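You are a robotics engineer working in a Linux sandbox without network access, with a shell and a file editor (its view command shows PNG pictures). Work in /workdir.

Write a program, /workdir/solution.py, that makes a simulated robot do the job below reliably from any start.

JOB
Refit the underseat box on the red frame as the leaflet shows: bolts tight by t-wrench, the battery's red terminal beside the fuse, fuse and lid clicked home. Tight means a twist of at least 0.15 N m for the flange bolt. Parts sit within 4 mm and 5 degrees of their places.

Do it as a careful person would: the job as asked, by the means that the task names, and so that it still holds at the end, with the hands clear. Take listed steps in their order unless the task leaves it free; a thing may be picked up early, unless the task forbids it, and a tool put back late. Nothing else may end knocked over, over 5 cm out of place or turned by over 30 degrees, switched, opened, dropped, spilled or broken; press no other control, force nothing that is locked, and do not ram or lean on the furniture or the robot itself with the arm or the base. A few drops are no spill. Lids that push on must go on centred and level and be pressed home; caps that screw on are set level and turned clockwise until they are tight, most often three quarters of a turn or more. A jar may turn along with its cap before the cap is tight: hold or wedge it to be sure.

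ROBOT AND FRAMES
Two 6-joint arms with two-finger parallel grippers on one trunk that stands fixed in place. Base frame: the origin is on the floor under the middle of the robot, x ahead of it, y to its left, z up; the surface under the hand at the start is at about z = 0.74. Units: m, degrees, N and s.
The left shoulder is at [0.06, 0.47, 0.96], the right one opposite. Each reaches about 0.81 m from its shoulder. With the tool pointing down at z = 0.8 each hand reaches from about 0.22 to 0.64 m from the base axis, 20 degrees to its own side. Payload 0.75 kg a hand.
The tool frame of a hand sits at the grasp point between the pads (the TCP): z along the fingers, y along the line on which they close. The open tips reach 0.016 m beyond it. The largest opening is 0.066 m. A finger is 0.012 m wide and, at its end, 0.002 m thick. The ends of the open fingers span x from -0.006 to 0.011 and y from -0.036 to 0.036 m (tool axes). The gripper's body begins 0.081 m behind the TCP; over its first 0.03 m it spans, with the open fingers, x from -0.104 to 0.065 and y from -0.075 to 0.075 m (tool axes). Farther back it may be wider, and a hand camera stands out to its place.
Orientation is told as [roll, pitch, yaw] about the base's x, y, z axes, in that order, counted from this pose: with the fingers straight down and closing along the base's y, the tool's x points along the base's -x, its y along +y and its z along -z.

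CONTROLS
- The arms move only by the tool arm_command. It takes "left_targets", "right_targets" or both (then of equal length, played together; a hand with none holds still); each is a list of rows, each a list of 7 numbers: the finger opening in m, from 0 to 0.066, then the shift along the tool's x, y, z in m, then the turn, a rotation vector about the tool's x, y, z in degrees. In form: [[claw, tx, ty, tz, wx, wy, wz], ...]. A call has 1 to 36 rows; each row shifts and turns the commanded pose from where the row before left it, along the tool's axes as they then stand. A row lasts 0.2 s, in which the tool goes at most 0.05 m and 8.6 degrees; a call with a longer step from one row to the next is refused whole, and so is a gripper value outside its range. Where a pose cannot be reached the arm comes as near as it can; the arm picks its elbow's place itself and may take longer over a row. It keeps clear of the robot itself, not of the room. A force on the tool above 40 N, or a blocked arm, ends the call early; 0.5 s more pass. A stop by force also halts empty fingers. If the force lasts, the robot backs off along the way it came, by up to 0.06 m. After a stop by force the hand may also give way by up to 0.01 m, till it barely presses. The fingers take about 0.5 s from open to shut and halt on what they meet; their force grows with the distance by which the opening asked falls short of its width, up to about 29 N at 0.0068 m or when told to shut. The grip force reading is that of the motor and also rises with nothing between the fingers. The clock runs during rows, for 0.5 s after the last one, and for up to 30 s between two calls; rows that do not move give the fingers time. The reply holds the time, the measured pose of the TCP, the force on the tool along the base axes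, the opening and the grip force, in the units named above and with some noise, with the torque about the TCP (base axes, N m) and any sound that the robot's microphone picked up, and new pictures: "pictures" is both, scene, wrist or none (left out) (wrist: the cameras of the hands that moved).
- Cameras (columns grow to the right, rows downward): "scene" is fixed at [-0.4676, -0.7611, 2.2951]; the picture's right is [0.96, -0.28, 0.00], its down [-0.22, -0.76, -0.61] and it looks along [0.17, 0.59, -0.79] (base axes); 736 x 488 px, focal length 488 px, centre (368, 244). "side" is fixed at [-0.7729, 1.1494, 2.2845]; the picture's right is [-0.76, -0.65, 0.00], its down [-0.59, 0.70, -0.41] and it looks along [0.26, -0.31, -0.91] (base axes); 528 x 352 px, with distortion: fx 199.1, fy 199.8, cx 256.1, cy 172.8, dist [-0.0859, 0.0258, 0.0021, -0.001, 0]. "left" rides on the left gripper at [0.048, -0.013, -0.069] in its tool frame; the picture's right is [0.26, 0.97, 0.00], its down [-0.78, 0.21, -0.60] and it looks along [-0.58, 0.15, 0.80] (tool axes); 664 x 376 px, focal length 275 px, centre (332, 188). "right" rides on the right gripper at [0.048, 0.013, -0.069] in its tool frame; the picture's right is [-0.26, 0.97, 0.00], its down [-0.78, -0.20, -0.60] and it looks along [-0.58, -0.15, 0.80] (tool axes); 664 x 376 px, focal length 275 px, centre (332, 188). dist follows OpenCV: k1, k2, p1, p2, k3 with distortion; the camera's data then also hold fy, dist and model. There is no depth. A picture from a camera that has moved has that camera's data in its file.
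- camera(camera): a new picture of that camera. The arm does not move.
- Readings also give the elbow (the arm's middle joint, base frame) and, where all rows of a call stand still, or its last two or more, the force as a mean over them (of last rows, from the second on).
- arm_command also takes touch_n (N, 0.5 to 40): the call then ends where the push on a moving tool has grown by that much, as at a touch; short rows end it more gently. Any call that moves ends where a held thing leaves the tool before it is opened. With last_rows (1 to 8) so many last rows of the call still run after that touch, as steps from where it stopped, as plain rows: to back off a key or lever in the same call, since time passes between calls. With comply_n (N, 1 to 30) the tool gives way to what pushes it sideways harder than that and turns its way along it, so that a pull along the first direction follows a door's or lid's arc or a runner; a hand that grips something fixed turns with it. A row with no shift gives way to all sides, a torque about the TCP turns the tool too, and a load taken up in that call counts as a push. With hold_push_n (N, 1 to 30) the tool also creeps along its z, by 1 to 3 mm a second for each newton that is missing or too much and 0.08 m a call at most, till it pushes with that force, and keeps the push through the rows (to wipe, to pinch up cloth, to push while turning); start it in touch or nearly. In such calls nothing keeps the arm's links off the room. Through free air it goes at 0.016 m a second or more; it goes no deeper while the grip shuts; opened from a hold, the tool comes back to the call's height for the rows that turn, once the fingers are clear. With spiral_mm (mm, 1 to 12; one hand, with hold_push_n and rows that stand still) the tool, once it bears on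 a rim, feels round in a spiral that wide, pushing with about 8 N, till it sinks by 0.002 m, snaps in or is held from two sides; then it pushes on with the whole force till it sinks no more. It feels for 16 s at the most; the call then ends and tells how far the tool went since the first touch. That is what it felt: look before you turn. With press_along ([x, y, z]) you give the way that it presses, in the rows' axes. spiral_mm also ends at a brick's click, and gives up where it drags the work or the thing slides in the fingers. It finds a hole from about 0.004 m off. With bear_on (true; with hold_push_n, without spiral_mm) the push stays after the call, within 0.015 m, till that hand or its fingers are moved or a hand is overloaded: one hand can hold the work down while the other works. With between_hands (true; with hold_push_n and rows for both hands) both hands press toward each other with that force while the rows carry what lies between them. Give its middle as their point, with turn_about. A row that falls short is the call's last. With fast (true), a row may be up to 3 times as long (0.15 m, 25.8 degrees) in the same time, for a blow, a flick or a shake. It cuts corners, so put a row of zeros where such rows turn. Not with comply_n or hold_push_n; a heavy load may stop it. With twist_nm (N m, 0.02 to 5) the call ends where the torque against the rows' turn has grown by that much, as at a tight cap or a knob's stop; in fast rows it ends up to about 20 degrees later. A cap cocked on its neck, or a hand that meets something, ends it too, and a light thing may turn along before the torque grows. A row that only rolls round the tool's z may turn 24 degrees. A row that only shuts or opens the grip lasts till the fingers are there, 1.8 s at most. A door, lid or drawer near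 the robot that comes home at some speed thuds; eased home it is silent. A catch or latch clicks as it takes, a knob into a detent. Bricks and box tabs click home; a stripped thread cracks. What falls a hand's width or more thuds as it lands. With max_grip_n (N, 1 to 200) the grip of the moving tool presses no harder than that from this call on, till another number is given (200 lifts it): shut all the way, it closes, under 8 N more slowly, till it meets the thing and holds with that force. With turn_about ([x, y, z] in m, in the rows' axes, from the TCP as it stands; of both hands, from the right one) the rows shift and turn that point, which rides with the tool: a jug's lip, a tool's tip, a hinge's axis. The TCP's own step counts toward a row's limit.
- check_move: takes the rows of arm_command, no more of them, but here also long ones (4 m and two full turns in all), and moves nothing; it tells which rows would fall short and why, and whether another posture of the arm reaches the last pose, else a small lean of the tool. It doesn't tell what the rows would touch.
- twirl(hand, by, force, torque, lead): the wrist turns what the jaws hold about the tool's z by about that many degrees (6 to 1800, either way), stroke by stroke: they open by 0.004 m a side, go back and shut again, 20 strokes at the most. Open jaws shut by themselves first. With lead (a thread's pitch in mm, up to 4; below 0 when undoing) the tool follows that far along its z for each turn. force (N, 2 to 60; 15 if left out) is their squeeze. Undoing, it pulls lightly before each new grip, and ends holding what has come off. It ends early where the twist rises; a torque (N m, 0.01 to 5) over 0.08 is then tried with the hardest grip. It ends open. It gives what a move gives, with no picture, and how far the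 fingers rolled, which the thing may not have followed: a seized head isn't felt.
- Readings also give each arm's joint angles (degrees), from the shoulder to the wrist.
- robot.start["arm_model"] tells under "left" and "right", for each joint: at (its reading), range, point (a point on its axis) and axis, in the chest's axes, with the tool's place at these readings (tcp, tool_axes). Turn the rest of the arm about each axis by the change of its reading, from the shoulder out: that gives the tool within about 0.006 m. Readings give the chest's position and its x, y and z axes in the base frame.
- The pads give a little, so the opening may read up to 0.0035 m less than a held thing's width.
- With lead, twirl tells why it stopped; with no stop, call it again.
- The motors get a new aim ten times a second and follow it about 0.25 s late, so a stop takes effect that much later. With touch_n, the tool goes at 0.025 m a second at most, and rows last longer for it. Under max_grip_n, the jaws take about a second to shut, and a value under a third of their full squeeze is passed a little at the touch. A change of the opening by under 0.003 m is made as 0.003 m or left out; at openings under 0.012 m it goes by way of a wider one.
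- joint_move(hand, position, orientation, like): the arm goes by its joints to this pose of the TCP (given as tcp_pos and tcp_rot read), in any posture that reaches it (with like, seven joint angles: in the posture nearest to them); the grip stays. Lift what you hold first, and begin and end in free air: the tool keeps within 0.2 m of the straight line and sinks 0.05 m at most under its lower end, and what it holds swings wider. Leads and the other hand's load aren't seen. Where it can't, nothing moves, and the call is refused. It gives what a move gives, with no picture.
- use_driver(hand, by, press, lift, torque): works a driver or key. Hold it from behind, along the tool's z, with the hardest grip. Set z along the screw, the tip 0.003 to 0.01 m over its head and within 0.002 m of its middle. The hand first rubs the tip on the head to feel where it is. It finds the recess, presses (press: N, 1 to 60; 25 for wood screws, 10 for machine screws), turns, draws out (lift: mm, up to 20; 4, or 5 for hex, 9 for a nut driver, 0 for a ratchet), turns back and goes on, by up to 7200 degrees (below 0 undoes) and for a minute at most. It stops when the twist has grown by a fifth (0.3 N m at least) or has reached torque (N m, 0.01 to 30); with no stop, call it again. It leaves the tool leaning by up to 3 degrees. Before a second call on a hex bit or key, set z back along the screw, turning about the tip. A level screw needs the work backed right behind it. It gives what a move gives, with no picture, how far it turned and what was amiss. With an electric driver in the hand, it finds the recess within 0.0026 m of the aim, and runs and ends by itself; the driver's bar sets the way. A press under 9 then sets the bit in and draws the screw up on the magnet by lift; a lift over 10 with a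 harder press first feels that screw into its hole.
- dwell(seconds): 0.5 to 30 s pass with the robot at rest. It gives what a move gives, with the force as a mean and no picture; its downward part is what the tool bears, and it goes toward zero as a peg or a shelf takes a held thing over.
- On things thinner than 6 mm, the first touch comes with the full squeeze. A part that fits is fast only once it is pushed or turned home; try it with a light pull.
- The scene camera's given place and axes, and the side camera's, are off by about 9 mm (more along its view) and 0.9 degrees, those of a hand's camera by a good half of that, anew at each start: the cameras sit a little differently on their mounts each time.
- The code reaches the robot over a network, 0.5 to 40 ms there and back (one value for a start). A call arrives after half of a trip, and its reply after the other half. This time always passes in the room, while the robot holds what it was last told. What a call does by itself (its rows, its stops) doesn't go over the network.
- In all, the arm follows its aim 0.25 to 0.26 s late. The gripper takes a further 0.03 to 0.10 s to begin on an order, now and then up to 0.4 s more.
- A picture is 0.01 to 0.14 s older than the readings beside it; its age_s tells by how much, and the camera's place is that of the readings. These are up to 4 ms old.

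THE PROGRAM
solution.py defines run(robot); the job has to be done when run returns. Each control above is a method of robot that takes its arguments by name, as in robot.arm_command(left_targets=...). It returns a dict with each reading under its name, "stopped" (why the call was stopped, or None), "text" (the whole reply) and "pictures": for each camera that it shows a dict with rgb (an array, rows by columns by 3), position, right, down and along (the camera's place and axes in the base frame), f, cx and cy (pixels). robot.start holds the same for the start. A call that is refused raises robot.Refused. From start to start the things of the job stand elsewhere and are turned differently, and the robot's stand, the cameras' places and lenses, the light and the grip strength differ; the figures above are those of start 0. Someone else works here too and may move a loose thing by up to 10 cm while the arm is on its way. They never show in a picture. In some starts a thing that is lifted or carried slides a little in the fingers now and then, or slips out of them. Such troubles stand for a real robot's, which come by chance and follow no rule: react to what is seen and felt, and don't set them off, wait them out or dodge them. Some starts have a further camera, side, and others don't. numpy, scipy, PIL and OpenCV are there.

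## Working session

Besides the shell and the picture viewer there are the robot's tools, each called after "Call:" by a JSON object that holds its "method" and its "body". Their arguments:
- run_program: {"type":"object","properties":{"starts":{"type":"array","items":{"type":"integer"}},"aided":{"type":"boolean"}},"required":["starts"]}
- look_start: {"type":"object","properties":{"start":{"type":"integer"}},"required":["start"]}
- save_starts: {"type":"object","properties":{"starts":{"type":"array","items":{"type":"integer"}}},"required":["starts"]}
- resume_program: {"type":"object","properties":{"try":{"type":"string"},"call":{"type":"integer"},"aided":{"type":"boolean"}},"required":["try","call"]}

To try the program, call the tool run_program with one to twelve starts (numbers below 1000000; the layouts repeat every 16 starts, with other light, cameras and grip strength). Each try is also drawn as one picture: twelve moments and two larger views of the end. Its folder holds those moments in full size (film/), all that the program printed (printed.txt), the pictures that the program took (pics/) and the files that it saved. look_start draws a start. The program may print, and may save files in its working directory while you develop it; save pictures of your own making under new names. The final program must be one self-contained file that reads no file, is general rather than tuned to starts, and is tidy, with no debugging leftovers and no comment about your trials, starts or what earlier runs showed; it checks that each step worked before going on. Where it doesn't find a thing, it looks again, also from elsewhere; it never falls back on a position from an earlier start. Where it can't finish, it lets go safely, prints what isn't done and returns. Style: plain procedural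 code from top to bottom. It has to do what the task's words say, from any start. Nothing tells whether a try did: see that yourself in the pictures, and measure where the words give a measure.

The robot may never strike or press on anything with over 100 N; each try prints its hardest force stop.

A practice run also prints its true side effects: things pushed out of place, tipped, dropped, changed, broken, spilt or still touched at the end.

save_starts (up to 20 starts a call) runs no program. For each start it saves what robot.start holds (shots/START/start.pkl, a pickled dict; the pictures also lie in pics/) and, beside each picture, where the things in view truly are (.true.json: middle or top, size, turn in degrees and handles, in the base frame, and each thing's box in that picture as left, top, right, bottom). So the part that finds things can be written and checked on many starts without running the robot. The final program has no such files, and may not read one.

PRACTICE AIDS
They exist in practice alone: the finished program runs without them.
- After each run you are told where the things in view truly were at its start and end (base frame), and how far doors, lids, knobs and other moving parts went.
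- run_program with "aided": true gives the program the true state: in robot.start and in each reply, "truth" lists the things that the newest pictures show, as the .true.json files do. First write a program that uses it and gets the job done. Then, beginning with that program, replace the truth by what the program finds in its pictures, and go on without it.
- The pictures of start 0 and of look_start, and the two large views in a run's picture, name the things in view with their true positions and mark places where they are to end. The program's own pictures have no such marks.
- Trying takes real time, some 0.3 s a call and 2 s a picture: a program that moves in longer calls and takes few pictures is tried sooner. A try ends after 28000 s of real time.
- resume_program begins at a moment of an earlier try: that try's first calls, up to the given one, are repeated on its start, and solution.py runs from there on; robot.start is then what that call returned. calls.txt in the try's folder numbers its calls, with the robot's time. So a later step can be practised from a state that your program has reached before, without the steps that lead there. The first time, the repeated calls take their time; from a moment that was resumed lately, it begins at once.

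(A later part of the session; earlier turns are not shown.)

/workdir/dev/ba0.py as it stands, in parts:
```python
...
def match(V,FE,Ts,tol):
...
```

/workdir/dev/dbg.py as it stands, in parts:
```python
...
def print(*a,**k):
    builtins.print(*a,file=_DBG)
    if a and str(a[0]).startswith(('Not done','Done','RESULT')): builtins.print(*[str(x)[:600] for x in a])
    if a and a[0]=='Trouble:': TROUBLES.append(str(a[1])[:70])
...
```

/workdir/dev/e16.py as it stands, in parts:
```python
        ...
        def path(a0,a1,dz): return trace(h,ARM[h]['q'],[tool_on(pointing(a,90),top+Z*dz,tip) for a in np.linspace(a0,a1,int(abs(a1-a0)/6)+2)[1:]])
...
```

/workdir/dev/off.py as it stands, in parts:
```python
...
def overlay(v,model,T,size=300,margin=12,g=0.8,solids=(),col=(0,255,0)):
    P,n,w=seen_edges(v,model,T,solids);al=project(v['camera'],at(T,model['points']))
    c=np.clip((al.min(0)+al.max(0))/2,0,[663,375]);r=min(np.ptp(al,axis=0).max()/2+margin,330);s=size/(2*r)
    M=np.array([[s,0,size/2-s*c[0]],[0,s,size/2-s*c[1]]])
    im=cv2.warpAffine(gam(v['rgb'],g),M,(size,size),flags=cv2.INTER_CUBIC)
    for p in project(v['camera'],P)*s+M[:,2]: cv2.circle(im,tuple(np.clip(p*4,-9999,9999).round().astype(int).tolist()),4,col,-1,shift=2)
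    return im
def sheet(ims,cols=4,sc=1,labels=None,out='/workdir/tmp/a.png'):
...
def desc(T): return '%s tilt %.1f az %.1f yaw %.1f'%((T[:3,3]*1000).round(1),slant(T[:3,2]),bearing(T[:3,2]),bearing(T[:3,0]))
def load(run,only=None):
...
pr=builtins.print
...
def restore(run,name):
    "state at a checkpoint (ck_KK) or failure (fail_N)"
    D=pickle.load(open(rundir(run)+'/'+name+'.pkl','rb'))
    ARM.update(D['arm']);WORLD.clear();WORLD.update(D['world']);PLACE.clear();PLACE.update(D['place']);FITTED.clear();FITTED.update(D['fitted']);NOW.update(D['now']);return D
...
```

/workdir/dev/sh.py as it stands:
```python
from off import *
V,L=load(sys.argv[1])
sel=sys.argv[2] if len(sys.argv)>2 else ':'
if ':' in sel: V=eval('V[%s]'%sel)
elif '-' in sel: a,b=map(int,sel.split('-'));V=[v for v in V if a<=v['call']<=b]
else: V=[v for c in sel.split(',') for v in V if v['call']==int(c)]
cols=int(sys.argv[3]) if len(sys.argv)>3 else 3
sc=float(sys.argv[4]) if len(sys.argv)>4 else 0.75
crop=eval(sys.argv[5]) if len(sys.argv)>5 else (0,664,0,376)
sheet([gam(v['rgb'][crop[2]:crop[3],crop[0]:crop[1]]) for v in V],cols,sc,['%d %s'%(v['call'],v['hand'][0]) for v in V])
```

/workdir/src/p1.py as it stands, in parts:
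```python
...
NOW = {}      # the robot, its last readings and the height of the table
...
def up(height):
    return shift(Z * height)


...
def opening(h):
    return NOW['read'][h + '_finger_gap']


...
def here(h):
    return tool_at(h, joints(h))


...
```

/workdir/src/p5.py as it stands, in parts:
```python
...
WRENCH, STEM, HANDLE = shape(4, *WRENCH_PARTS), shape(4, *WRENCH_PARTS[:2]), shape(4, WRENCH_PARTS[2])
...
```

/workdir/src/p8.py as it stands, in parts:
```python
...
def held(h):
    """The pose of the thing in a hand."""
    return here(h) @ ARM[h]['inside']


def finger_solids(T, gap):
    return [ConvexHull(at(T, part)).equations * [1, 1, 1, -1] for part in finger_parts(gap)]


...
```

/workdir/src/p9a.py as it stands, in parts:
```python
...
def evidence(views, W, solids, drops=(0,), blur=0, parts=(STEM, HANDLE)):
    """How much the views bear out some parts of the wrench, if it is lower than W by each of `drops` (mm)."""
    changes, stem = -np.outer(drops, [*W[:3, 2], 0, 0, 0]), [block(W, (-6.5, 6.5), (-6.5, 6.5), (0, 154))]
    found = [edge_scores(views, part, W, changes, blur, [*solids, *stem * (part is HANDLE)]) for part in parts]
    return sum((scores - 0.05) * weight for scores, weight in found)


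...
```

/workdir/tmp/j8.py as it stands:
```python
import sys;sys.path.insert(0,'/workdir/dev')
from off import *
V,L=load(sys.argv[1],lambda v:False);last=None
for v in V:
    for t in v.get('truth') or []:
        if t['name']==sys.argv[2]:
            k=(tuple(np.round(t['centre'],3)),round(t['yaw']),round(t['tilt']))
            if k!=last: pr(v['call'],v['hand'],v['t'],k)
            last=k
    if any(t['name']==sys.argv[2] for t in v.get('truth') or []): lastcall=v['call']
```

```bash
cd /workdir; export OMP_NUM_THREADS=1; sed -i 's/\\\[(\.\*)\\\]\.\*yaw/\\[(.*?)\\].*yaw/' tmp/n3.py; python tmp/n3.py 061_start14 061_start3 062_start4 062_start6 063_start{0,21,5,22,23,24} 066_start{25,26,27,28,31,32,37}
```

```text
061_start14 7 est 22 true [(241, 19)] [(466, 35), (471, 41), (476, 49)] call 423 22/3
061_start14 8 est 39 true [(285, 38)] [(637, 57), (642, 2), (647, 10)] call 606 39/0
061_start14 9 est 39 true [(354, 41)] [(795, 50), (800, 57), (805, 6)] call 749 39/1
061_start14 10 est 43 true [(416, 43)] [(1052, 54), (1057, 1), (1062, 8)] call 919 44/8 43/9 55/9 33/7 8/8 21/8 45/7 45/8 45/8 45/8 45/1
061_start3 7 est 18 true [(299, 17)] [(551, 28), (556, 36), (561, 44)] call 504 18/2
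061_start3 8 est 35 true [(372, 35)] [(1018, 47), (1023, 53), (1028, 4)] call 929 35/8 35/8 46/7 24/7 58/8 12/8 35/5
061_start3 9 est 24 true [(439, 22)] [(1170, 36), (1175, 43), (1180, 50)] call 1129 24/2
061_start3 10 est 38 true [(497, 37)] [(1366, 48), (1371, 58), (1376, 16)] call 1324 38/6 38/1
062_start4 7 est 29 true [(306, 32)] [(579, 43), (584, 57), (589, 4)] call 538 29/1
062_start4 8 est 49 true [(392, 48)] [(809, 10), (814, 21), (819, 33)] call 715 50/9 50/8 1/8 39/7 13/8 27/8 50/9 50/1
062_start4 9 est 49 true [(460, 50)] [(961, 3), (966, 16), (971, 24)] call 920 48/1
062_start4 10 est 18 true [(531, 17)] [(1098, 26), (1103, 38), (1108, 55)] call 1069 18/-0
062_start6 7 est 39 true [(344, 39)] [(638, 51), (643, 7), (648, 15)] call 584 39/7 39/0
062_start6 8 est 21 true [(409, 21)] [(811, 37), (816, 44), (821, 53)] call 781 21/2
062_start6 9 est 33 true [(476, 34)] [(983, 43), (988, 50), (993, 1)] call 938 33/2
062_start6 10 est 27 true [(577, 24)] [(1222, 37), (1227, 46), (1232, 55)] call 1122 28/5 28/7 38/6 16/5 53/12 7/6 30/3
063_start0 7 est 3 true [(361, 7)] [(835, 26), (840, 44), (845, 51)] call 793 3/1
063_start0 8 est 50 true [(419, 49)] [(982, 6), (987, 23), (992, 34)] call 950 50/1
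063_start0 9 est 40 true [(723, 39)] [(1134, 50), (1139, 58), (1144, 10)] call 1093 40/3
063_start0 10 est 57 true [(786, 55)] [(1435, 16), (1440, 23), (1445, 29)] call 1404 57/1
063_start21 7 est 35 true [(268, 35)] [(524, 37), (529, 53), (534, 12)] call 456 34/8 34/7 34/6 34/-0
063_start21 8 est 10 true [(324, 7)] [(667, 20), (672, 26), (677, 42)] call 636 9/3
063_start21 9 est 35 true [(388, 36)] [(887, 46), (892, 54), (897, 4)] call 828 35/8 34/2
063_start21 10 est 5 true [(449, 5)] [(1064, 24), (1069, 39), (1074, 44)] call 1025 5/5 6/3
063_start5 7 est 30 true [(239, 33)] [(471, 42), (476, 48), (481, 0)] call 425 30/2
063_start5 8 est 4 true [(298, 7)] [(650, 15), (655, 24), (660, 41)] call 583 4/8 3/6 3/7 3/3
063_start5 9 est 55 true [(359, 55)] [(838, 10), (843, 22), (848, 39)] call 792 56/2
063_start5 10 est 7 true [(418, 7)] [(1004, 26), (1009, 44), (1014, 59)] call 949 7/8 7/8 6/1
063_start22 7 est 34 true [(292, 35)] [(534, 49), (539, 57), (544, 2)] call 478 34/6 34/1
063_start22 8 est 55 true [(339, 52)] [(721, 11), (726, 17), (731, 25)] call 686 53/6 53/2
063_start22 9 est 52 true [(401, 52)] [(876, 4), (881, 20), (886, 29)] call 832 52/0
063_start22 10 est 23 true [(471, 26)] [(1041, 42), (1046, 49), (1051, 55)] call 1002 23/7 23/4
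063_start23 7 est 37 true [(230, 36)] [(451, 52), (456, 2), (461, 7)] call 408 37/1
063_start23 8 est 47 true [(276, 47)] [(623, 9), (628, 23), (633, 30)] call 592 46/0
063_start23 9 est 33 true [(330, 32)] [(833, 44), (838, 53), (843, 9)] call 786 33/0
063_start23 10 est 16 true [(401, 17)] [(1022, 28), (1027, 35), (1032, 46)] call 990 16/1
063_start24 7 est 35 true [(288, 37)] [(560, 46), (565, 50), (570, 1)] call 514 39/-1
063_start24 8 est 37 true [(329, 38)] [(726, 51), (731, 4), (736, 12)] call 699 38/1
063_start24 9 est 16 true [(408, 16)] [(883, 15), (900, 25), (905, 33)] call 834 14/6 13/2
063_start24 10 est 49 true [(507, 50)] [(1151, 1), (1156, 10), (1161, 16)] call 1122 50/0
066_start25 7 est 53 true [(274, 54)] [(596, 4), (601, 12), (606, 18)] call 543 53/8 53/2
066_start25 8 est 31 true [(336, 31)] [(800, 43), (805, 49), (810, 3)] call 769 30/1
066_start25 9 est 32 true [(420, 32)] [(1031, 45), (1036, 53), (1041, 1)] call 973 32/8 31/1
066_start25 10 est 6 true [(536, 6)] [(1283, 19), (1288, 26), (1293, 34)] call 1255 4/1
066_start26 7 est 49 true [(274, 52)] [(562, 5), (567, 18), (572, 26)] call 517 49/1
066_start26 8 est 25 true [(339, 32)] [(828, 31), (847, 49), (852, 56)] call 771 24/8 24/5 24/6 24/5 36/0
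066_start26 9 est 16 true [(424, 17)] [(1018, 28), (1023, 32), (1028, 47)] call 962 15/0
066_start26 10 est 46 true [(510, 43)] [] call 1195 
066_start27 7 est 7 true [(302, 8)] [(584, 20), (589, 35), (594, 51)] call 522 7/8 7/8 8/1
066_start27 8 est 43 true [(349, 45)] [(765, 56), (770, 1), (775, 7)] call 735 43/2
066_start27 9 est 2 true [(457, 2)] [(932, 14), (937, 33), (942, 41)] call 875 1/6 1/1
066_start27 10 est 39 true [(515, 39)] [(1070, 51), (1075, 0), (1080, 8)] call 1039 40/2
066_start28 7 est 52 true [(266, 52)] [(513, 5), (518, 20), (523, 38)] call 468 52/2
066_start28 8 est 17 true [(335, 18)] [(665, 33), (670, 39), (675, 45)] call 624 16/7 16/1
066_start28 9 est 47 true [(393, 45)] [(855, 4), (860, 12), (865, 19)] call 809 47/1
066_start28 10 est 55 true [(461, 53)] [(1046, 3), (1051, 7), (1056, 18)] call 1006 55/7 55/1
066_start31 7 est 18 true [(276, 19)] [(544, 29), (549, 35), (554, 47)] call 489 17/7 17/4
066_start31 8 est 34 true [(334, 33)] [(740, 46), (745, 56), (750, 7)] call 711 34/1
066_start31 9 est 45 true [(391, 46)] [(928, 58), (933, 8), (938, 13)] call 864 46/7 45/7 46/-0
066_start31 10 est 35 true [(482, 34)] [(1108, 41), (1113, 52), (1118, 58)] call 1079 35/2
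066_start32 7 est 7 true [(278, 4)] [(534, 16), (539, 21), (544, 33)] call 455 6/7 6/7 6/8 6/2
066_start32 8 est 27 true [(337, 28)] [(703, 40), (708, 47), (713, 55)] call 672 26/1
066_start32 9 est 53 true [(388, 54)] [(865, 2), (870, 9), (875, 17)] call 813 52/7 51/2
066_start32 10 est 51 true [(448, 53)] [(1045, 10), (1050, 17), (1055, 24)] call 1016 50/0
066_start37 7 est 38 true [(225, 39)] [(455, 56), (460, 1), (465, 12)] call 410 39/2
066_start37 8 est 15 true [(279, 9)] [] call 567 15/6 15/6 15/7 15/7 25/8 4/10 38/6 38/2
```

```bash
cd /workdir; export OMP_NUM_THREADS=1; ls runs/066_start26/*.pkl; grep -n "^STEM\|^HANDLE\|^WRENCH" src/*.py; sed -n '/^def distances/,/^def /p' src/p3.py; cat > tmp/n4.py <<'E'
import sys;sys.path.insert(0,'/workdir/dev')
from off import *
V,L=load('066_start26',lambda v:1200<v['call']<1210)
import glob
D=restore('066_start26',sorted(glob.glob('runs/066_start26/fail_12*'))[0].split('/')[-1][:-4])
pr([ (n,l.keys()) for n,l in D['loc']])
byc={v['call']:v for v in V};h='right'
W=held(h);pr(desc(W));W=W@up(0.03)
views=[byc[1207],dict(byc[1206],camera=NOW['watch']@byc[1206]['camera'])]
solids=finger_solids(here(h),opening(h))
drops=np.arange(-3,46,1.5)
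for v in views:
  for part in (STEM,HANDLE):
    pr(evidence([v],W,solids,drops,2,(part,)).round(1))
    pr(evidence([v],W,solids,drops,0,(part,)).round(1))
sheet([overlay(views[1],WRENCH,P,600,solids=solids) for P in (W,held(h))],2)
E
python tmp/n4.py
```

```text
runs/066_start26/ck_00.pkl
runs/066_start26/ck_01.pkl
runs/066_start26/ck_02.pkl
runs/066_start26/ck_03.pkl
runs/066_start26/ck_04.pkl
runs/066_start26/ck_05.pkl
runs/066_start26/ck_06.pkl
runs/066_start26/ck_07.pkl
runs/066_start26/ck_08.pkl
runs/066_start26/ck_09.pkl
runs/066_start26/ck_10.pkl
runs/066_start26/ck_11.pkl
runs/066_start26/fail_1207.pkl
runs/066_start26/fail_1216.pkl
runs/066_start26/fail_1224.pkl
runs/066_start26/fail_1233.pkl
runs/066_start26/fail_1242.pkl
runs/066_start26/fail_1251.pkl
runs/066_start26/fail_1259.pkl
runs/066_start26/fail_1267.pkl
runs/066_start26/fail_1275.pkl
runs/066_start26/fail_1286.pkl
runs/066_start26/fail_989.pkl
runs/066_start26/log.pkl
src/p5.py:46:WRENCH_PARTS = (prism(ring(8.2, 24), 0, 29, True), prism(ring(4.5, 24), 29, 155, True),
src/p5.py:48:WRENCH, STEM, HANDLE = shape(4, *WRENCH_PARTS), shape(4, *WRENCH_PARTS[:2]), shape(4, WRENCH_PARTS[2])
src/p5.py:49:WRENCH_HULL = shape(10, marking(ring(8.2, 8), -45), prism(ring(7, 4), -45, 155), WRENCH_PARTS[2])    # with room to slide
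def distances(points, skip=()):
    """How far each point is from the nearest thing."""
    result = np.full(len(points), 1.0) if 'table' in skip else points[:, 2] - NOW['table']
    faces = [b for name, blocks in WORLD.items() if name not in skip for b in blocks]
    if faces:
        faces = np.transpose(faces, (1, 0, 2))
        heights = faces[..., :3] @ points.T - faces[..., 3:]
        result = np.minimum(result, heights.max(0).min(0))
    return result


def clearance(h, q, gap=None, skip=(), tips=0.0):
[('traced', dict_keys([])), ('tighten', dict_keys(['n', 'name', 'h', 'place', 'seated', 'low', 'high', 'centre'])), ('engage', dict_keys(['h', 'name', 'azimuth', 'point', 'W'])), ('watch_socket', dict_keys(['h', 'W', 'name', 'P', 'score', 'before']))]
[ 529.4 -282.9  866.9] tilt 0.7 az -2.5 yaw -133.8
[46.7 48.1 51.8 47.8 46.1 45.  39.6 40.4 37.6 32.1 31.1 26.8 25.2 23.7 17.6 14.4 12.1  9.4  7.5  2.9  1.4 -0.4 -3.9 -7.9 -7.9 -7.9 -7.9 -7.9 -7.9 -7.9 -7.9 -7.9 -7.9]
[75.7 78.3 87.2 76.8 75.3 71.3 66.5 65.6 59.8 52.6 53.9 45.2 45.2 41.3 30.2 30.  24.6 18.8 18.   9.9  7.5  3.2 -0.8 -7.9 -7.9 -7.9 -7.9 -7.9 -7.9 -7.9 -7.9 -7.9 -7.9]
[-0. -0. -0. -0. -0. -0. -0. -0. -0. -0. -0. -0. -0. -0. -0. -0. -0. -0. -0. -0. -0. -0. -0. -0. -0. -0. -0. -0. -0. -0. -0. -0. -0.]
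[-0. -0. -0. -0. -0. -0. -0. -0. -0. -0. -0. -0. -0. -0. -0. -0. -0. -0. -0. -0. -0. -0. -0. -0. -0. -0. -0. -0. -0. -0. -0. -0. -0.]
[21.4 28.7 32.2 29.9 23.1 16.7 14.  14.2 14.6 13.5 11.1 10.2 11.5 14.6 18.2 19.2 16.5 13.2 11.7 13.3 17.3 21.1 23.  22.7 20.4 18.8 16.2 13.1 10.2  5.9  1.9 -0.2 -0.1]
[20.1 47.  48.  51.1 37.2 27.7 30.3 31.8 34.2 35.2 27.9 29.5 28.8 31.  45.9 42.8 41.1 39.  33.  45.1 38.6 43.7 59.3 45.8 44.  45.1 41.2 39.  33.5 21.4 18.5 21.   9.1]
[-5.5 -5.1 -3.2 -1.8 -1.5 -2.1 -3.3 -4.3 -4.9 -5.2 -5.6 -5.7 -5.6 -5.4 -5.7 -6.3 -6.2 -6.1 -5.9 -5.5 -4.3 -3.5 -3.8 -3.7 -3.  -2.2 -1.8 -1.3 -0.5 -0.3 -0.6 -0.3  0.4]
[-7.9 -7.4 -3.1 -0.2 -0.8 -3.9 -1.7 -3.4 -6.3 -3.1 -4.8 -4.1 -4.2 -5.5 -3.2 -7.  -3.6 -5.2 -6.7 -3.9 -2.3 -0.9 -1.1 -1.1 -3.7 -3.3 -3.  -1.9  0.1  2.  -0.9 -1.6 -2.5]
```

View /workdir/tmp/a.png

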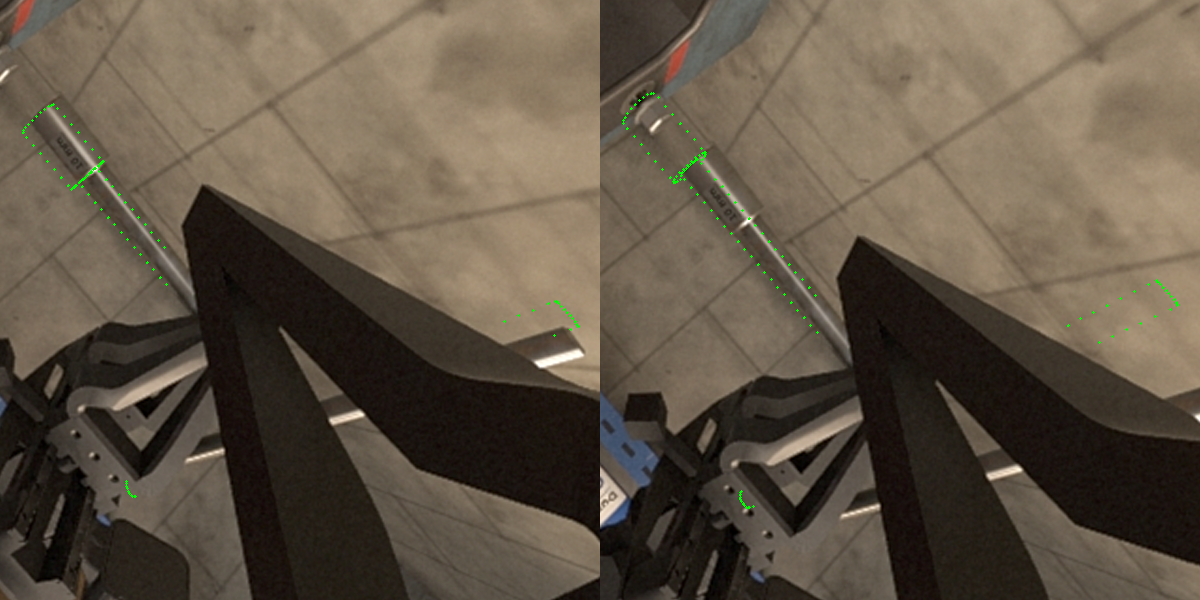

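```bash
cd /workdir; export OMP_NUM_THREADS=1; python tmp/j8.py 066_start37 'short t-wrench' | tail -8; cat runs/066_start37/printed.txt | cut -c1-300 | tail; cd dev; python sh.py 066_start37 655-735 4 0.55
```

```text
624 left 1313.0 ((np.float64(0.643), np.float64(0.181), np.float64(0.96)), -155, 0)
626 right 1314.8 ((np.float64(0.643), np.float64(0.183), np.float64(0.964)), -154, 1)
635 left 1324.9 ((np.float64(0.644), np.float64(0.185), np.float64(0.96)), -176, 4)
637 right 1327.1 ((np.float64(0.644), np.float64(0.184), np.float64(0.966)), -176, 3)
647 left 1338.5 ((np.float64(0.644), np.float64(0.181), np.float64(0.959)), -142, 1)
649 right 1340.3 ((np.float64(0.645), np.float64(0.182), np.float64(0.965)), -142, 0)
657 left 1350.5 ((np.float64(0.642), np.float64(0.184), np.float64(0.984)), 172, 2)
662 left 1359.8 ((np.float64(0.594), np.float64(0.237), np.float64(0.784)), 164, 64)
Not done: tightening bolt 2, tightening bolt 3, tightening bolt 4, the wrench back in its stand, the battery, the fuse, the lid
RESULT t 1699.6 cpu 225 calls 812 pics 257 troubles ['the wrench is not seen', 'the fingers missed the wrench', 'the fingers missed the wrench', 'the fingers missed the wrench', 'the fingers missed the wrench']
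```

View /workdir/tmp/a.png

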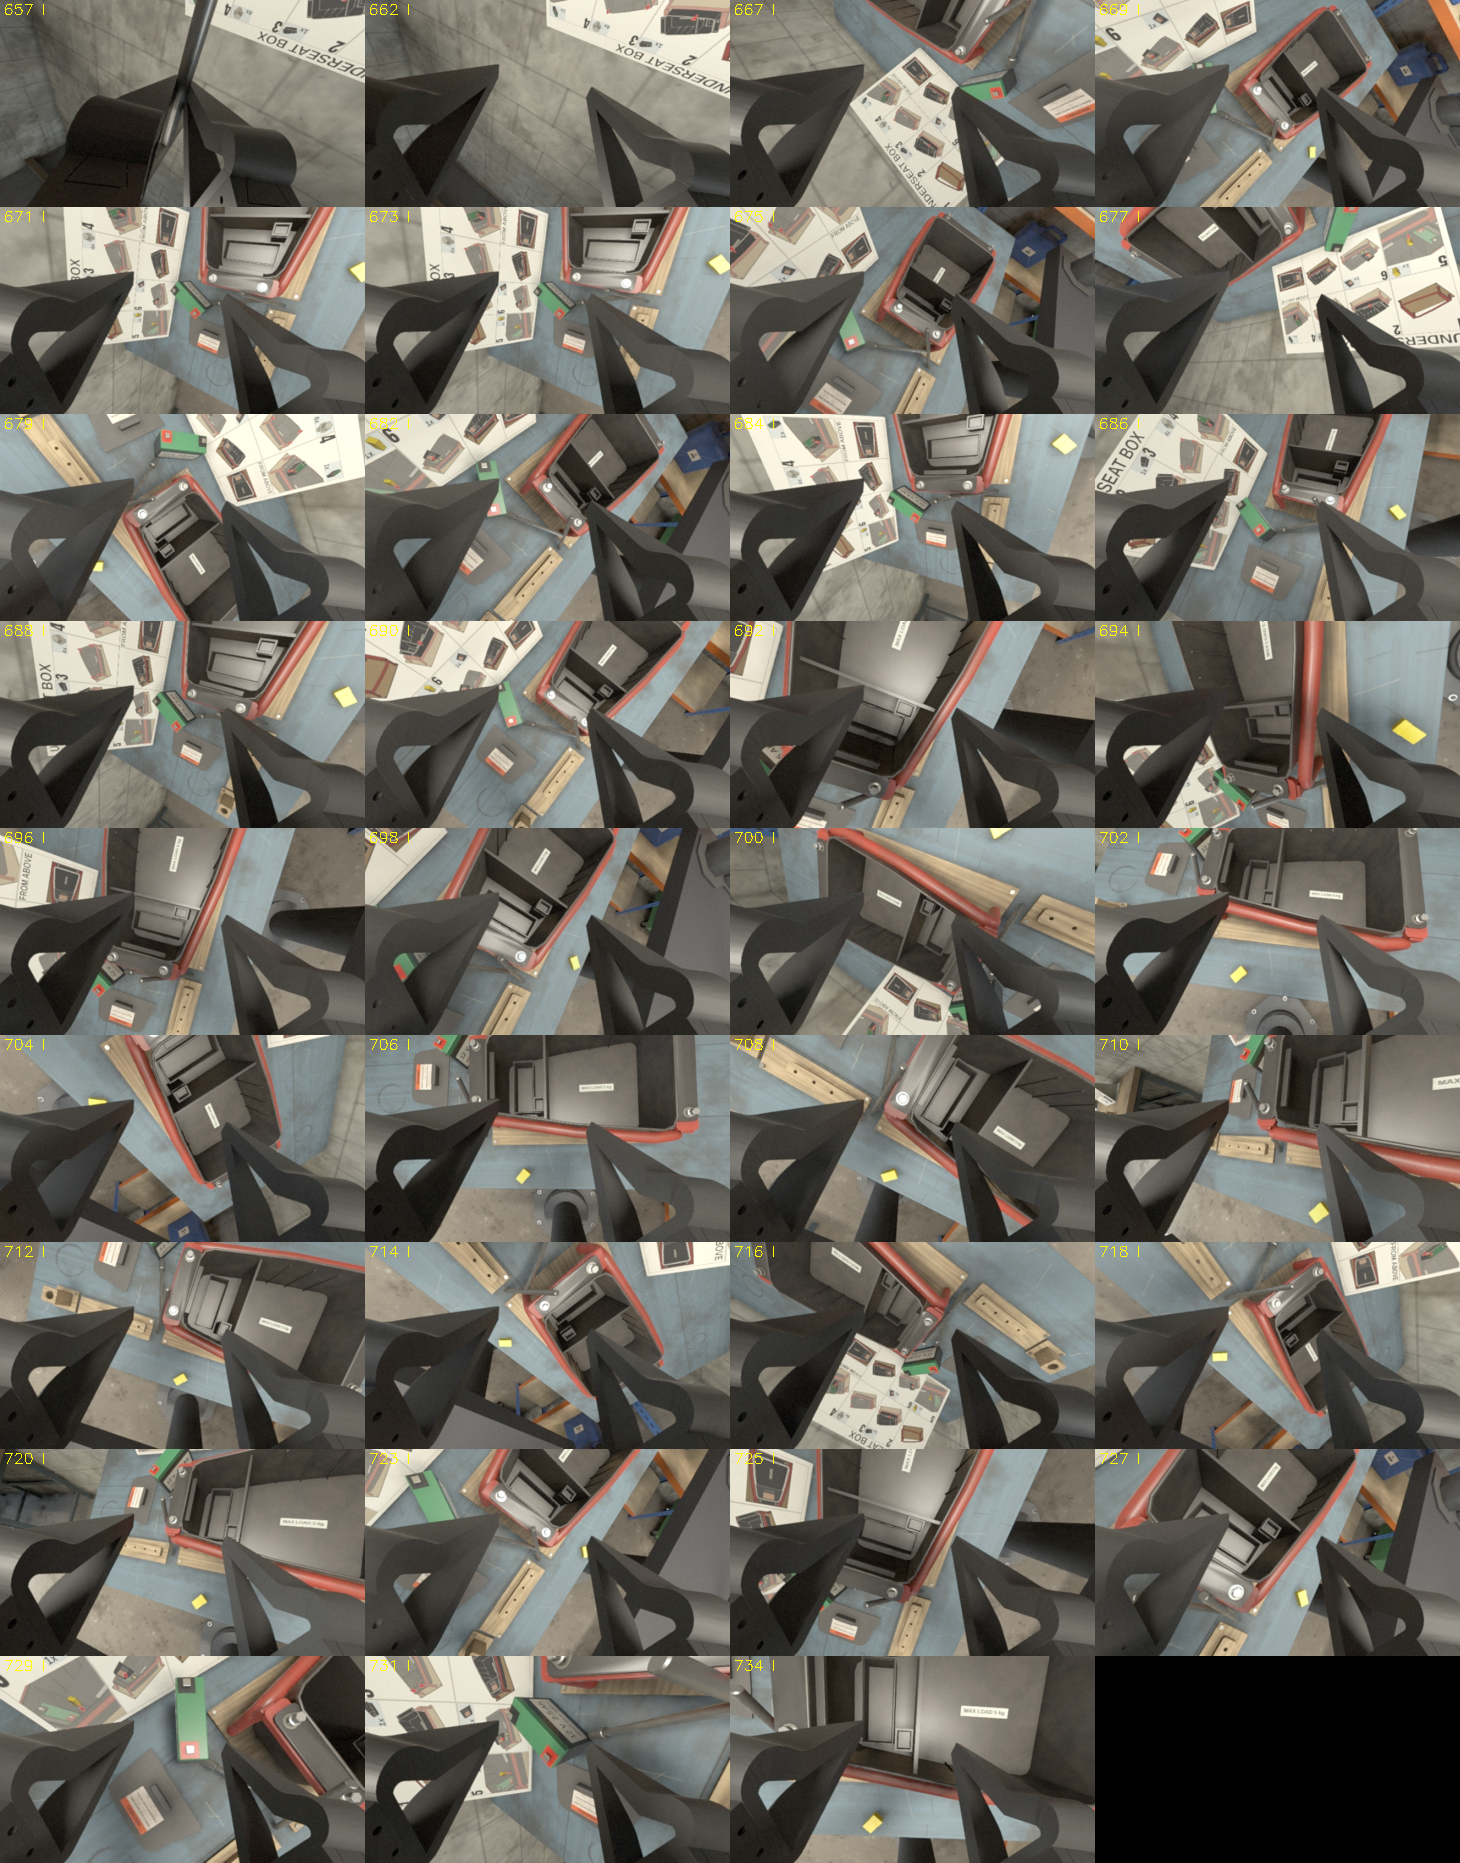

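```bash
cd /workdir; cat > tmp/n5.py <<'E'
import glob,re,collections,numpy as np
R=[]
for f in sorted(glob.glob('runs/06[1-9]_*/debug.txt')):
    step=None;prev=None
    L=open(f).read().split('\n')
    for i,l in enumerate(L):
        m=re.match(r'== step (-?\d+)',l)
        if m: step=int(m.group(1))
        m=re.match(r'   enter (\S+) (\S+) (\S+) \[(.*?)\].*TRUE off \[(.*?)\]',l)
        if m and step in(7,8,9,10): R.append((float(m.group(4).split()[2]),float(m.group(5).split()[2]),f))
A=np.array([r[:2] for r in R])
print(np.percentile(A[:,1],[1,5,25,50,75,95,99]))
true=A[:,0]-A[:,1]
for lo,hi in((-5,1),(1,2),(2,2.7),(2.7,3.5),(3.5,4.7),(4.7,5.5),(5.5,6.5),(6.5,20)):
    k=(A[:,0]>=lo)&(A[:,0]<hi);print(lo,hi,k.sum(),np.sort(true[k]).round(0))
E
python tmp/n5.py
```

```text
[-3.174 -2.1   -1.1   -0.3    0.5    1.57   2.448]
-5 1 69 [-1. -1. -1. -1. -1. -1. -1. -0. -0. -0. -0. -0. -0. -0.  0.  0.  0.  0.
  0.  0.  0.  0.  0.  0.  1.  1.  1.  1.  1.  1.  1.  1.  1.  1.  1.  1.
  1.  1.  1.  1.  1.  1.  1.  1.  1.  1.  1.  1.  1.  1.  1.  2.  2.  2.
  2.  2.  2.  2.  2.  2.  2.  2.  2.  2.  2.  2.  3.  3.  8.]
1 2 68 [-1. -1. -0.  0.  0.  0.  0.  0.  0.  0.  0.  0.  1.  1.  1.  1.  1.  1.
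  1.  1.  1.  1.  1.  1.  1.  1.  1.  1.  1.  1.  1.  1.  1.  1.  1.  1.
  1.  1.  1.  1.  2.  2.  2.  2.  2.  2.  2.  2.  2.  2.  2.  2.  2.  2.
  2.  2.  3.  3.  3.  3.  3.  3.  3.  3.  3.  4.  4. 13.]
2 2.7 21 [1. 1. 1. 1. 1. 1. 1. 2. 2. 2. 2. 2. 2. 2. 3. 3. 3. 3. 4. 4. 4.]
2.7 3.5 4 [1. 4. 4. 6.]
3.5 4.7 4 [3. 4. 4. 8.]
4.7 5.5 6 [6. 6. 6. 7. 7. 7.]
5.5 6.5 34 [4. 4. 5. 6. 6. 6. 6. 6. 6. 6. 6. 6. 6. 6. 7. 7. 7. 7. 7. 8. 8. 8. 8. 8.
 8. 8. 8. 8. 8. 8. 8. 8. 9. 9.]
6.5 20 121 [ 4.  6.  6.  6.  6.  6.  6.  6.  6.  6.  6.  6.  6.  7.  7.  7.  7.  7.
  7.  7.  7.  7.  7.  7.  7.  7.  7.  7.  8.  8.  8.  8.  8.  8.  8.  8.
  8.  8.  8.  8.  8.  8.  8.  8.  8.  8.  8.  8.  8.  8.  8.  8.  8.  8.
  8.  8.  8.  8.  8.  8.  8.  8.  8.  8.  8.  8.  8.  8.  8.  8.  8.  8.
  8.  8.  8.  8.  8.  8.  8.  8.  8.  8.  8.  8.  8.  8.  8.  8.  8.  8.
  8.  9.  9.  9.  9.  9.  9.  9.  9.  9.  9.  9.  9.  9.  9.  9.  9.  9.
  9.  9.  9.  9.  9.  9.  9.  9.  9.  9.  9. 10. 10.]
```

```bash
cd /workdir; cat >> tmp/n5.py <<'E'
for r in R:
    if r[0]<4.7 and r[0]-r[1]>5.5: print(r)
E
python tmp/n5.py | tail -4; grep -n "enter.*TRUE off \[.*-[6-9]\.[0-9]\]" runs/06[1-9]_*/debug.txt | cut -c1-200
```

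```text
(4.3, -3.5, 'runs/062_start14/debug.txt')
(3.2, -3.2, 'runs/062_start6/debug.txt')
(0.2, -7.8, 'runs/063_start9/debug.txt')
(1.7, -10.9, 'runs/066_start37/debug.txt')
runs/063_start9/debug.txt:442:   enter 0 0 0 [-0.4 -0.7  0.2] tilt 0.4 az 84.8 yaw -0.0 | TRUE off [-3.5 -1.  -7.8] yaw 44 tilt 3
```

```bash
cd /workdir; sed -n '430,450p' runs/063_start9/debug.txt | cut -c1-200;  grep -n -B6 -A6 "enter.* 4.3\] " runs/062_start14/debug.txt | cut -c1-200;  grep -n -B4 -A6 "enter.* 3.2\] " runs/062_start6/debug.txt | cut -c1-200
```

```text
   wrench [ 477.9 -282.2  867.9] tilt 0.7 az -50.3 yaw 101.8 0.58 | TRUE off [-1.5 -1.   0.9] yaw -77 tilt 0
   stroke 13 107 114 0.0059
   wrench [ 478.2 -282.2  867.7] tilt 0.4 az -52.5 yaw 171.1 0.57 | TRUE off [-1.5 -0.6  1.7] yaw 171 tilt 0
   stroke 14 111 114 0.0067
   wrench [ 478.2 -283.   867.7] tilt 0.4 az -43.4 yaw 99.0 0.58 | TRUE off [-1.3 -1.4  1.7] yaw 100 tilt 0
   stroke 15 72 114 0.0059
   wrench [ 477.5 -283.   867. ] tilt 0.4 az 4.9 yaw 99.2 0.57 | TRUE off [-1.9 -1.   1. ] yaw 100 tilt 0
   settle True 1 [0.2 0.7 0.3] [-0.   0.4  0.6]
   wrench [ 482.4 -280.8  944.1] tilt 1.1 az -142.0 yaw 39.6 0.45 | TRUE off [-1.9 -0.7  0.1] yaw 40 tilt 1
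   watch [-3.  -1.   0.8] 0.08 [np.float64(0.174)]
   wrench [ 475.3 -281.5  891. ] tilt 2.3 az -3.0 yaw 44.2 0.42 | TRUE off [-3.4 -0.6 -7.1] yaw 44 tilt 0
   settle False 6 [-0.6 -0.5 -0.6] [-0.   0.1  0.3]
   enter 0 0 0 [-0.4 -0.7  0.2] tilt 0.4 az 84.8 yaw -0.0 | TRUE off [-3.5 -1.  -7.8] yaw 44 tilt 3
   [1424 arm_command] heard: thud
   wrench [ 479.1 -284.3  862.3] tilt 1.4 az -50.8 yaw 86.9 0.14 | TRUE off [ -1.6  -3.9 -11.7] yaw 44 tilt 3
   wrench [ 479.1 -284.3  862.3] tilt 1.4 az -50.8 yaw 86.9 0.14 | TRUE off [ -1.6  -3.9 -11.7] yaw 44 tilt 3
 ['traced', 'tighten', 'engage', 'see_bar', 'see_wrench']
Trouble: the wrench is not seen
   wrench [ 479.5 -283.5  871.2] tilt 1.4 az 6.6 yaw 97.8 0.09 | TRUE off [-0.6 -1.3 -2.8] yaw 44 tilt 3
   wrench [ 479.  -283.7  861.3] tilt 9.2 az 64.1 yaw 95.0 0.12 | TRUE off [  2.7  10.2 -13.7] yaw 44 tilt 3
 ['traced', 'tighten', 'get_wrench', 'see_wrench']
177-   enter -0.3 0 11 [ 0.8 -0.7  6.3] tilt 1.1 az 99.7 yaw 11.0 | TRUE off [ 2.7  0.2 -1.5] yaw -175 tilt 2
178-   wrench [444.7  33.9 879. ] tilt 0.5 az -65.6 yaw 6.5 0.47 | TRUE off [ 2.   0.3 -1. ] yaw -175 tilt 1
179-   settle True 6 [-0.1  0.  -0.1] [-0.1  0.   0.1]
180-   enter -0.3 0 -11 [ 0.1 -1.3  6.3] tilt 1.0 az 95.9 yaw -10.9 | TRUE off [ 2.  -0.5 -1.5] yaw 163 tilt 2
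181-   wrench [445.6  35.9 876.8] tilt 1.1 az -70.1 yaw -15.5 0.46 | TRUE off [ 1.2  1.5 -2.2] yaw 163 tilt 1
182-   settle True 3 [-0.  -0.3 -0.2] [-0.2 -0.2  0.1]
183:   enter -0.3 0 23 [ 0.  -0.2  4.3] tilt 0.5 az 145.3 yaw 22.8 | TRUE off [ 0.6  1.6 -3.5] yaw -163 tilt 3
184-   wrench [445.5  33.1 865.2] tilt 1.7 az -162.0 yaw 89.6 0.17 | TRUE off [-1.9  1.3 -7.8] yaw -163 tilt 3
185-   wrench [446.1  32.2 861.8] tilt 3.5 az -71.8 yaw 87.9 0.23 | TRUE off [  2.6  -3.6 -11.4] yaw -163 tilt 3
186-   settle True 3 [0.3 0.1 0.3] [ 0.1 -0.2  0.1]
187- ['traced', 'tighten', 'lift_wrench', 'grasp_shaft']
188-Trouble: the fingers missed the wrench
189-   wrench [445.7  32.2 863.6] tilt 10.4 az 35.8 yaw 88.6 0.12 | TRUE off [ 12.6   9.9 -10.7] yaw -163 tilt 3
352-   enter -0.3 0 -23 [2.8 1.3 6.4] tilt 1.4 az -163.1 yaw -22.9 | TRUE off [ 0.8 -0.5 -1.1] yaw -173 tilt 3
353-   wrench [ 630.2 -178.6  879.7] tilt 1.3 az -95.7 yaw 4.0 0.28 | TRUE off [-0.   0.5 -2.3] yaw -173 tilt 1
354-   wrench [ 631.1 -179.3  878.7] tilt 1.0 az -124.9 yaw 4.0 0.29 | TRUE off [ 0.3  0.5 -3.3] yaw -173 tilt 1
355-   settle False 6 [0.3 0.3 2.3] [-0.1 -0.5  0.2]
356:   enter -0.6 -1.0 0 [-0.2 -1.6  3.2] tilt 0.5 az 158.2 yaw 0.1 | TRUE off [ 0.2 -0.1 -3.2] yaw -150 tilt 0
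357-   wrench [ 631.8 -183.3  873.4] tilt 0.9 az 27.0 yaw 27.8 0.58 | TRUE off [ 3.  -0.7  2.4] yaw -153 tilt 0
358-   wrench [ 630.  -182.1  870.4] tilt 0.4 az -39.2 yaw 91.3 0.62 | TRUE off [ 0.5 -0.4 -0.6] yaw 92 tilt 0
359-   stroke 0 116 114 0.0067
360-   wrench [ 629.5 -181.2  873.5] tilt 1.5 az -43.1 yaw 161.5 0.61 | TRUE off [ 1.1 -0.7  3.5] yaw -19 tilt 0
361-   stroke 1 110 114 0.0067
362-   wrench [ 629.5 -181.4  872.7] tilt 1.4 az -39.2 yaw -129.8 0.61 | TRUE off [ 1.  -0.7  2.6] yaw -130 tilt 0
```

```bash
cd /workdir; for f in runs/06[1-9]_*/debug.txt; do awk '/^== step 11/{p=1} /^== step (12|-1)/{p=0} p&&/enter|in stand|Trouble/' $f | cut -c1-130 | sed "s|^|$(basename $(dirname $f)) |"; done | grep -v "in stand" | head -70; grep -n "STAND_TOP\b.*=" src/p5.py; cat src/p2.py | sed -n '60,173p'
```

```text
061_start11    enter 0 0 0 [ 0.4 -0.4 40.7] tilt 0.0 az 29.5 yaw 0.3 | TRUE off [ 0.8 -0.9  0.8] yaw -90 tilt 0
061_start12    enter 0 0 0 [-0.1  1.6 40.6] tilt 0.1 az -78.8 yaw 0.1 | TRUE off [-1.6  0.1 -1.7] yaw 93 tilt 1
061_start14    enter 0 0 0 [ 0.2  1.2 40. ] tilt 0.3 az -85.3 yaw 0.1 | TRUE off [2.1 0.2 1.1] yaw 111 tilt 0
061_start15    enter 0 0 0 [ 0.3 -0.5 39.9] tilt 0.2 az 101.2 yaw -0.3 | TRUE off [ 1.4 -0.8 -0.8] yaw 54 tilt 1
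061_start3    enter 0 0 0 [-1.4  0.8 39.7] tilt 0.3 az 158.0 yaw -0.0 | TRUE off [ 1.9 -0.5  0.5] yaw -84 tilt 1
061_start7    enter 0 0 0 [ 0.1  0.1 40.7] tilt 0.2 az 122.9 yaw 0.2 | TRUE off [ 1.5 -1.2  0.9] yaw 64 tilt 0
062_start1    enter 0 0 0 [ 0.4 -1.1 41.6] tilt 0.1 az -109.1 yaw -0.3 | TRUE off [2.  0.6 0.4] yaw 72 tilt 1
062_start4    enter 0 0 0 [-0.2  0.1 42.1] tilt 0.2 az -155.0 yaw -0.0 | TRUE off [-3.6  0.6  1.2] yaw 81 tilt 0
062_start6    enter 0 0 0 [-0.3  0.1 40.5] tilt 0.1 az -76.4 yaw -0.0 | TRUE off [3.1 0.4 0. ] yaw 95 tilt 1
062_start8    enter 0 0 0 [ 1.  -1.1 41.6] tilt 0.2 az 108.9 yaw 0.1 | TRUE off [ 2.9  2.  -1.4] yaw -106 tilt 0
062_start9 Trouble: there is no free way for the left arm
062_start9 Trouble: there is no free way for the left arm
062_start9 Trouble: there is no free way for the left arm
062_start9 Trouble: there is no free way for the left arm
062_start9 Trouble: there is no free way for the left arm
063_start0    enter 0 0 0 [-1.1  0.5 39.5] tilt 0.2 az -92.8 yaw 0.1 | TRUE off [0.4 1.  0.6] yaw 56 tilt 1
063_start14    enter 0 0 0 [-0.7  0.7 40.8] tilt 0.2 az 149.4 yaw 0.3 | TRUE off [ 2.5 -1.2 -0.2] yaw 67 tilt 0
063_start21    enter 0 0 0 [-0.2  0.6 41.8] tilt 0.0 az -58.0 yaw -0.1 | TRUE off [ 1.1  1.3 -0.1] yaw 104 tilt 0
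063_start22    enter 0 0 0 [ 0.4 -0.7 41.3] tilt 0.3 az 80.4 yaw -0.1 | TRUE off [ 3.  -0.2  0.2] yaw 108 tilt 1
063_start23    enter 0 0 0 [-0.9  1.2 40.8] tilt 0.1 az 95.5 yaw 0.1 | TRUE off [ 2.   0.1 -0.2] yaw 81 tilt 1
063_start24    enter 0 0 0 [-0.9  0.8 41.5] tilt 0.3 az -42.4 yaw 0.1 | TRUE off [2.8 0.1 1.5] yaw -85 tilt 1
063_start5    enter 0 0 0 [-1.5  1.  40.1] tilt 0.1 az -121.0 yaw -0.3 | TRUE off [-1.4  0.9 -3. ] yaw -72 tilt 1
066_start25    enter 0 0 0 [ 0.1  0.6 42.8] tilt 0.1 az -109.9 yaw 0.2 | TRUE off [-1.4  1.1  1.8] yaw -153 tilt 1
066_start26 Trouble: the wrench is not seen
066_start26 Trouble: the wrench is not seen
066_start26 Trouble: the wrench is not seen
066_start26 Trouble: the wrench is not seen
066_start26 Trouble: the wrench is not seen
066_start27    enter 0 0 0 [-0.  -0.2 41.1] tilt 0.1 az 132.5 yaw -0.0 | TRUE off [0.1 1.  0.1] yaw 95 tilt 1
066_start28    enter 0 0 0 [ 0.9 -0.6 41.7] tilt 0.2 az 70.1 yaw -0.0 | TRUE off [0.8 0.2 2.6] yaw 59 tilt 1
066_start31    enter 0 0 0 [ 1.2 -0.1 41.1] tilt 0.2 az 1.0 yaw 0.2 | TRUE off [0.2 1.1 0.2] yaw 35 tilt 0
066_start32    enter 0 0 0 [ 0.7 -0.3 41.3] tilt 0.2 az 160.0 yaw 0.1 | TRUE off [-1.5 -1.7  0.3] yaw 62 tilt 0
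52:STAND_FLOOR, STAND_TOP, LEAFLET_SLOPE = 8, 57, 54
    sag = own * [0, 0.125, 0.15, 0.5, 0.3, 0] + np.degrees(load / STIFFNESS)
    friction = [0.13, 0.19, 0.12, 0.22, 0.25, 0.11] + np.abs(own + load) * [0, 0.08, 0.083, 0.12, 0, 0]
    return q - sag + friction * way


def send(h, aims, gap=None, **options):
    """Play a list of joint aims as rows, and tell if they ran to their end."""
    arm, rows = ARM[h], []
    arm['gap'] = arm['gap'] if gap is None else gap
    for q in aims:
        A, B = fk(h, arm['aim']), fk(h, q)
        n = int(max(apart(A, B) / 0.04, angle(A, B) / 7.5)) + 1
        for step in np.linspace(arm['aim'], q, n + 1)[1:]:
            B = fk(h, step)
            D, A = inv(A) @ B, B
            rows.append([float(x) for x in (arm['gap'], *D[:3, 3], *rvec(D[:3, :3]))])
        arm['aim'] = q
    for i in range(0, len(rows), 36):
        reply = call('arm_command', **{h + '_targets': rows[i:i + 36]}, **options)
        if reply['stopped'] or 'out of reach' in reply['text']:
            resync(h)
            if reply['stopped'] and not options:
                raise Failed('the %s arm was %s' % (h, reply['stopped']))
            return False
    return True


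def resync(h):
    """Order the pose in which the arm is, so that the running sum of the rows is known again."""
    arm = ARM[h]
    arm['q'] = joints(h)
    arm['aim'] = aim(h, arm['q'])
    T = fk(h, arm['aim'])
    turn = Rotation.from_matrix(T[:3, :3] @ DOWN).as_euler('xyz', degrees=True)
    like = np.insert(arm['q'] * JOINT_SIGN[h], 2, 0)
    try:
        call('joint_move', hand=h, position=T[:3, 3].tolist(), orientation=turn.tolist(), like=like.tolist())
    except NOW['robot'].Refused:
        arm['aim'] = arm['q']


def follow(h, qs, gap=None, **options):
    """Lead the joints through qs, taking up their friction on the way and easing off at the end.
    The more the shoulder bears, the more slowly it can rise."""
    last, way, aims = joints(h), np.zeros(6), []
    q = last
    for target in qs:
        target = spared(h, q, target)
        rows = int(max(q[1] - target[1], 0) / max(1.8 * (STALL - strain(h, q)), 0.25)) + 1
        for q in np.linspace(q, target, rows + 1)[1:]:
            moves = np.abs(q - last) > [0.03, 0.03 if may_rise(h, q) else 0.11, 0.03, 0.03, 0.03, 0.03]
            way, last = np.where(moves, np.sign(q - last), way), np.where(moves, q, last)
            aims.append(aim(h, q, 0.85 * way))
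    ARM[h]['q'] = q
    return send(h, aims + [aims[-1], aim(h, q)], gap, **options)


def learn(h, gain=0.2):
    """The sum of the rows drifts: after a move in free air, correct it by where the arm came to rest."""
    ARM[h]['aim'] = ARM[h]['aim'] + gain * np.clip(joints(h) - ARM[h]['q'], -2, 2)


def line(h, T, gap=None, step=0.02):
    qs = straight(h, ARM[h]['q'], T, step)
    if qs is None or not follow(h, qs, gap):
        raise Failed('a straight move is out of reach of the %s arm' % h)


def grip(h, gap):
    send(h, [ARM[h]['aim']] * 2, gap)
    return opening(h)


def settle(h, T, point=PAD, tolerance=0.0005, lever=0.012, tries=8):
    """Bring the tool to T by small pushes on a few joints at a time. What counts is the place of
    `point`, its height less than the rest, and the turn as it shows on an arm of length `lever`."""
    weight, boost = np.array([1, 1, 0.5]), np.full(6, 0.7)
    scatter = np.array([0.2, 0.35, 0.3, 0.2, 0.2, 0.1]) * MM
    for attempt in range(tries + 1):
        q = joints(h)
        now = tool_at(h, q)
        error = np.r_[(at(T, point) - at(now, point)) * weight, lever * np.radians(rvec((T @ inv(now))[:3, :3]))]
        if np.linalg.norm(error) < tolerance or attempt == tries:
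            break
        J = np.radians(np.r_[[torques(h, q, row, point) for row in np.diag(weight)], lever * chain(h, q)[0].T])
        plans, free = [], may_rise(h, q)
        for some in (list(c) for n in range(1, 6) for c in combinations(range(6), n)):
            dq = np.zeros(6)
            dq[some] = np.linalg.solve(J[:, some].T @ J[:, some] + 1e-7 * np.eye(len(some)), J[:, some].T @ error)
            if dq[1] >= 0 or free:
                plans.append((np.sum((error - J @ dq) ** 2) + 1e-7 * dq @ dq + np.sum(scatter[some] ** 2), dq))
        dq = min(plans, key=lambda plan: plan[0])[1]
        ARM[h]['q'] = q + dq
        send(h, [aim(h, q + dq, np.sign(dq) * boost)] * 2 + [aim(h, q + dq)])
        done = np.divide(joints(h) - q, dq, out=np.ones(6), where=dq != 0)
        boost += 0.12 * (done < 0.5) - 0.1 * (done > 1.5)
        learn(h, 0.3)
    ARM[h]['q'] = q
    return np.linalg.norm(error) < tolerance


def hold(h, name=None, points=(), mass=0, centre=PAD):
    """Note what a hand holds: its outline, mass and centre, in the tool frame."""
    ARM[h].update(thing=name, held=np.reshape(points, (-1, 3)), mass=mass, centre=centre)


def begin(robot):
    NOW.update(robot=robot, read=robot.start, table=0.74, pictures=0, clicks=0, missed=[], tried=[],
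               chance=0, limit=STALL)
    cv2.setNumThreads(1)
    for h in HANDS:
        ARM[h] = dict(gap=0.066, base=np.eye(4), bias=np.zeros(3), offsets=np.zeros(6), mount=MOUNT[h])
        hold(h)
        resync(h)
```

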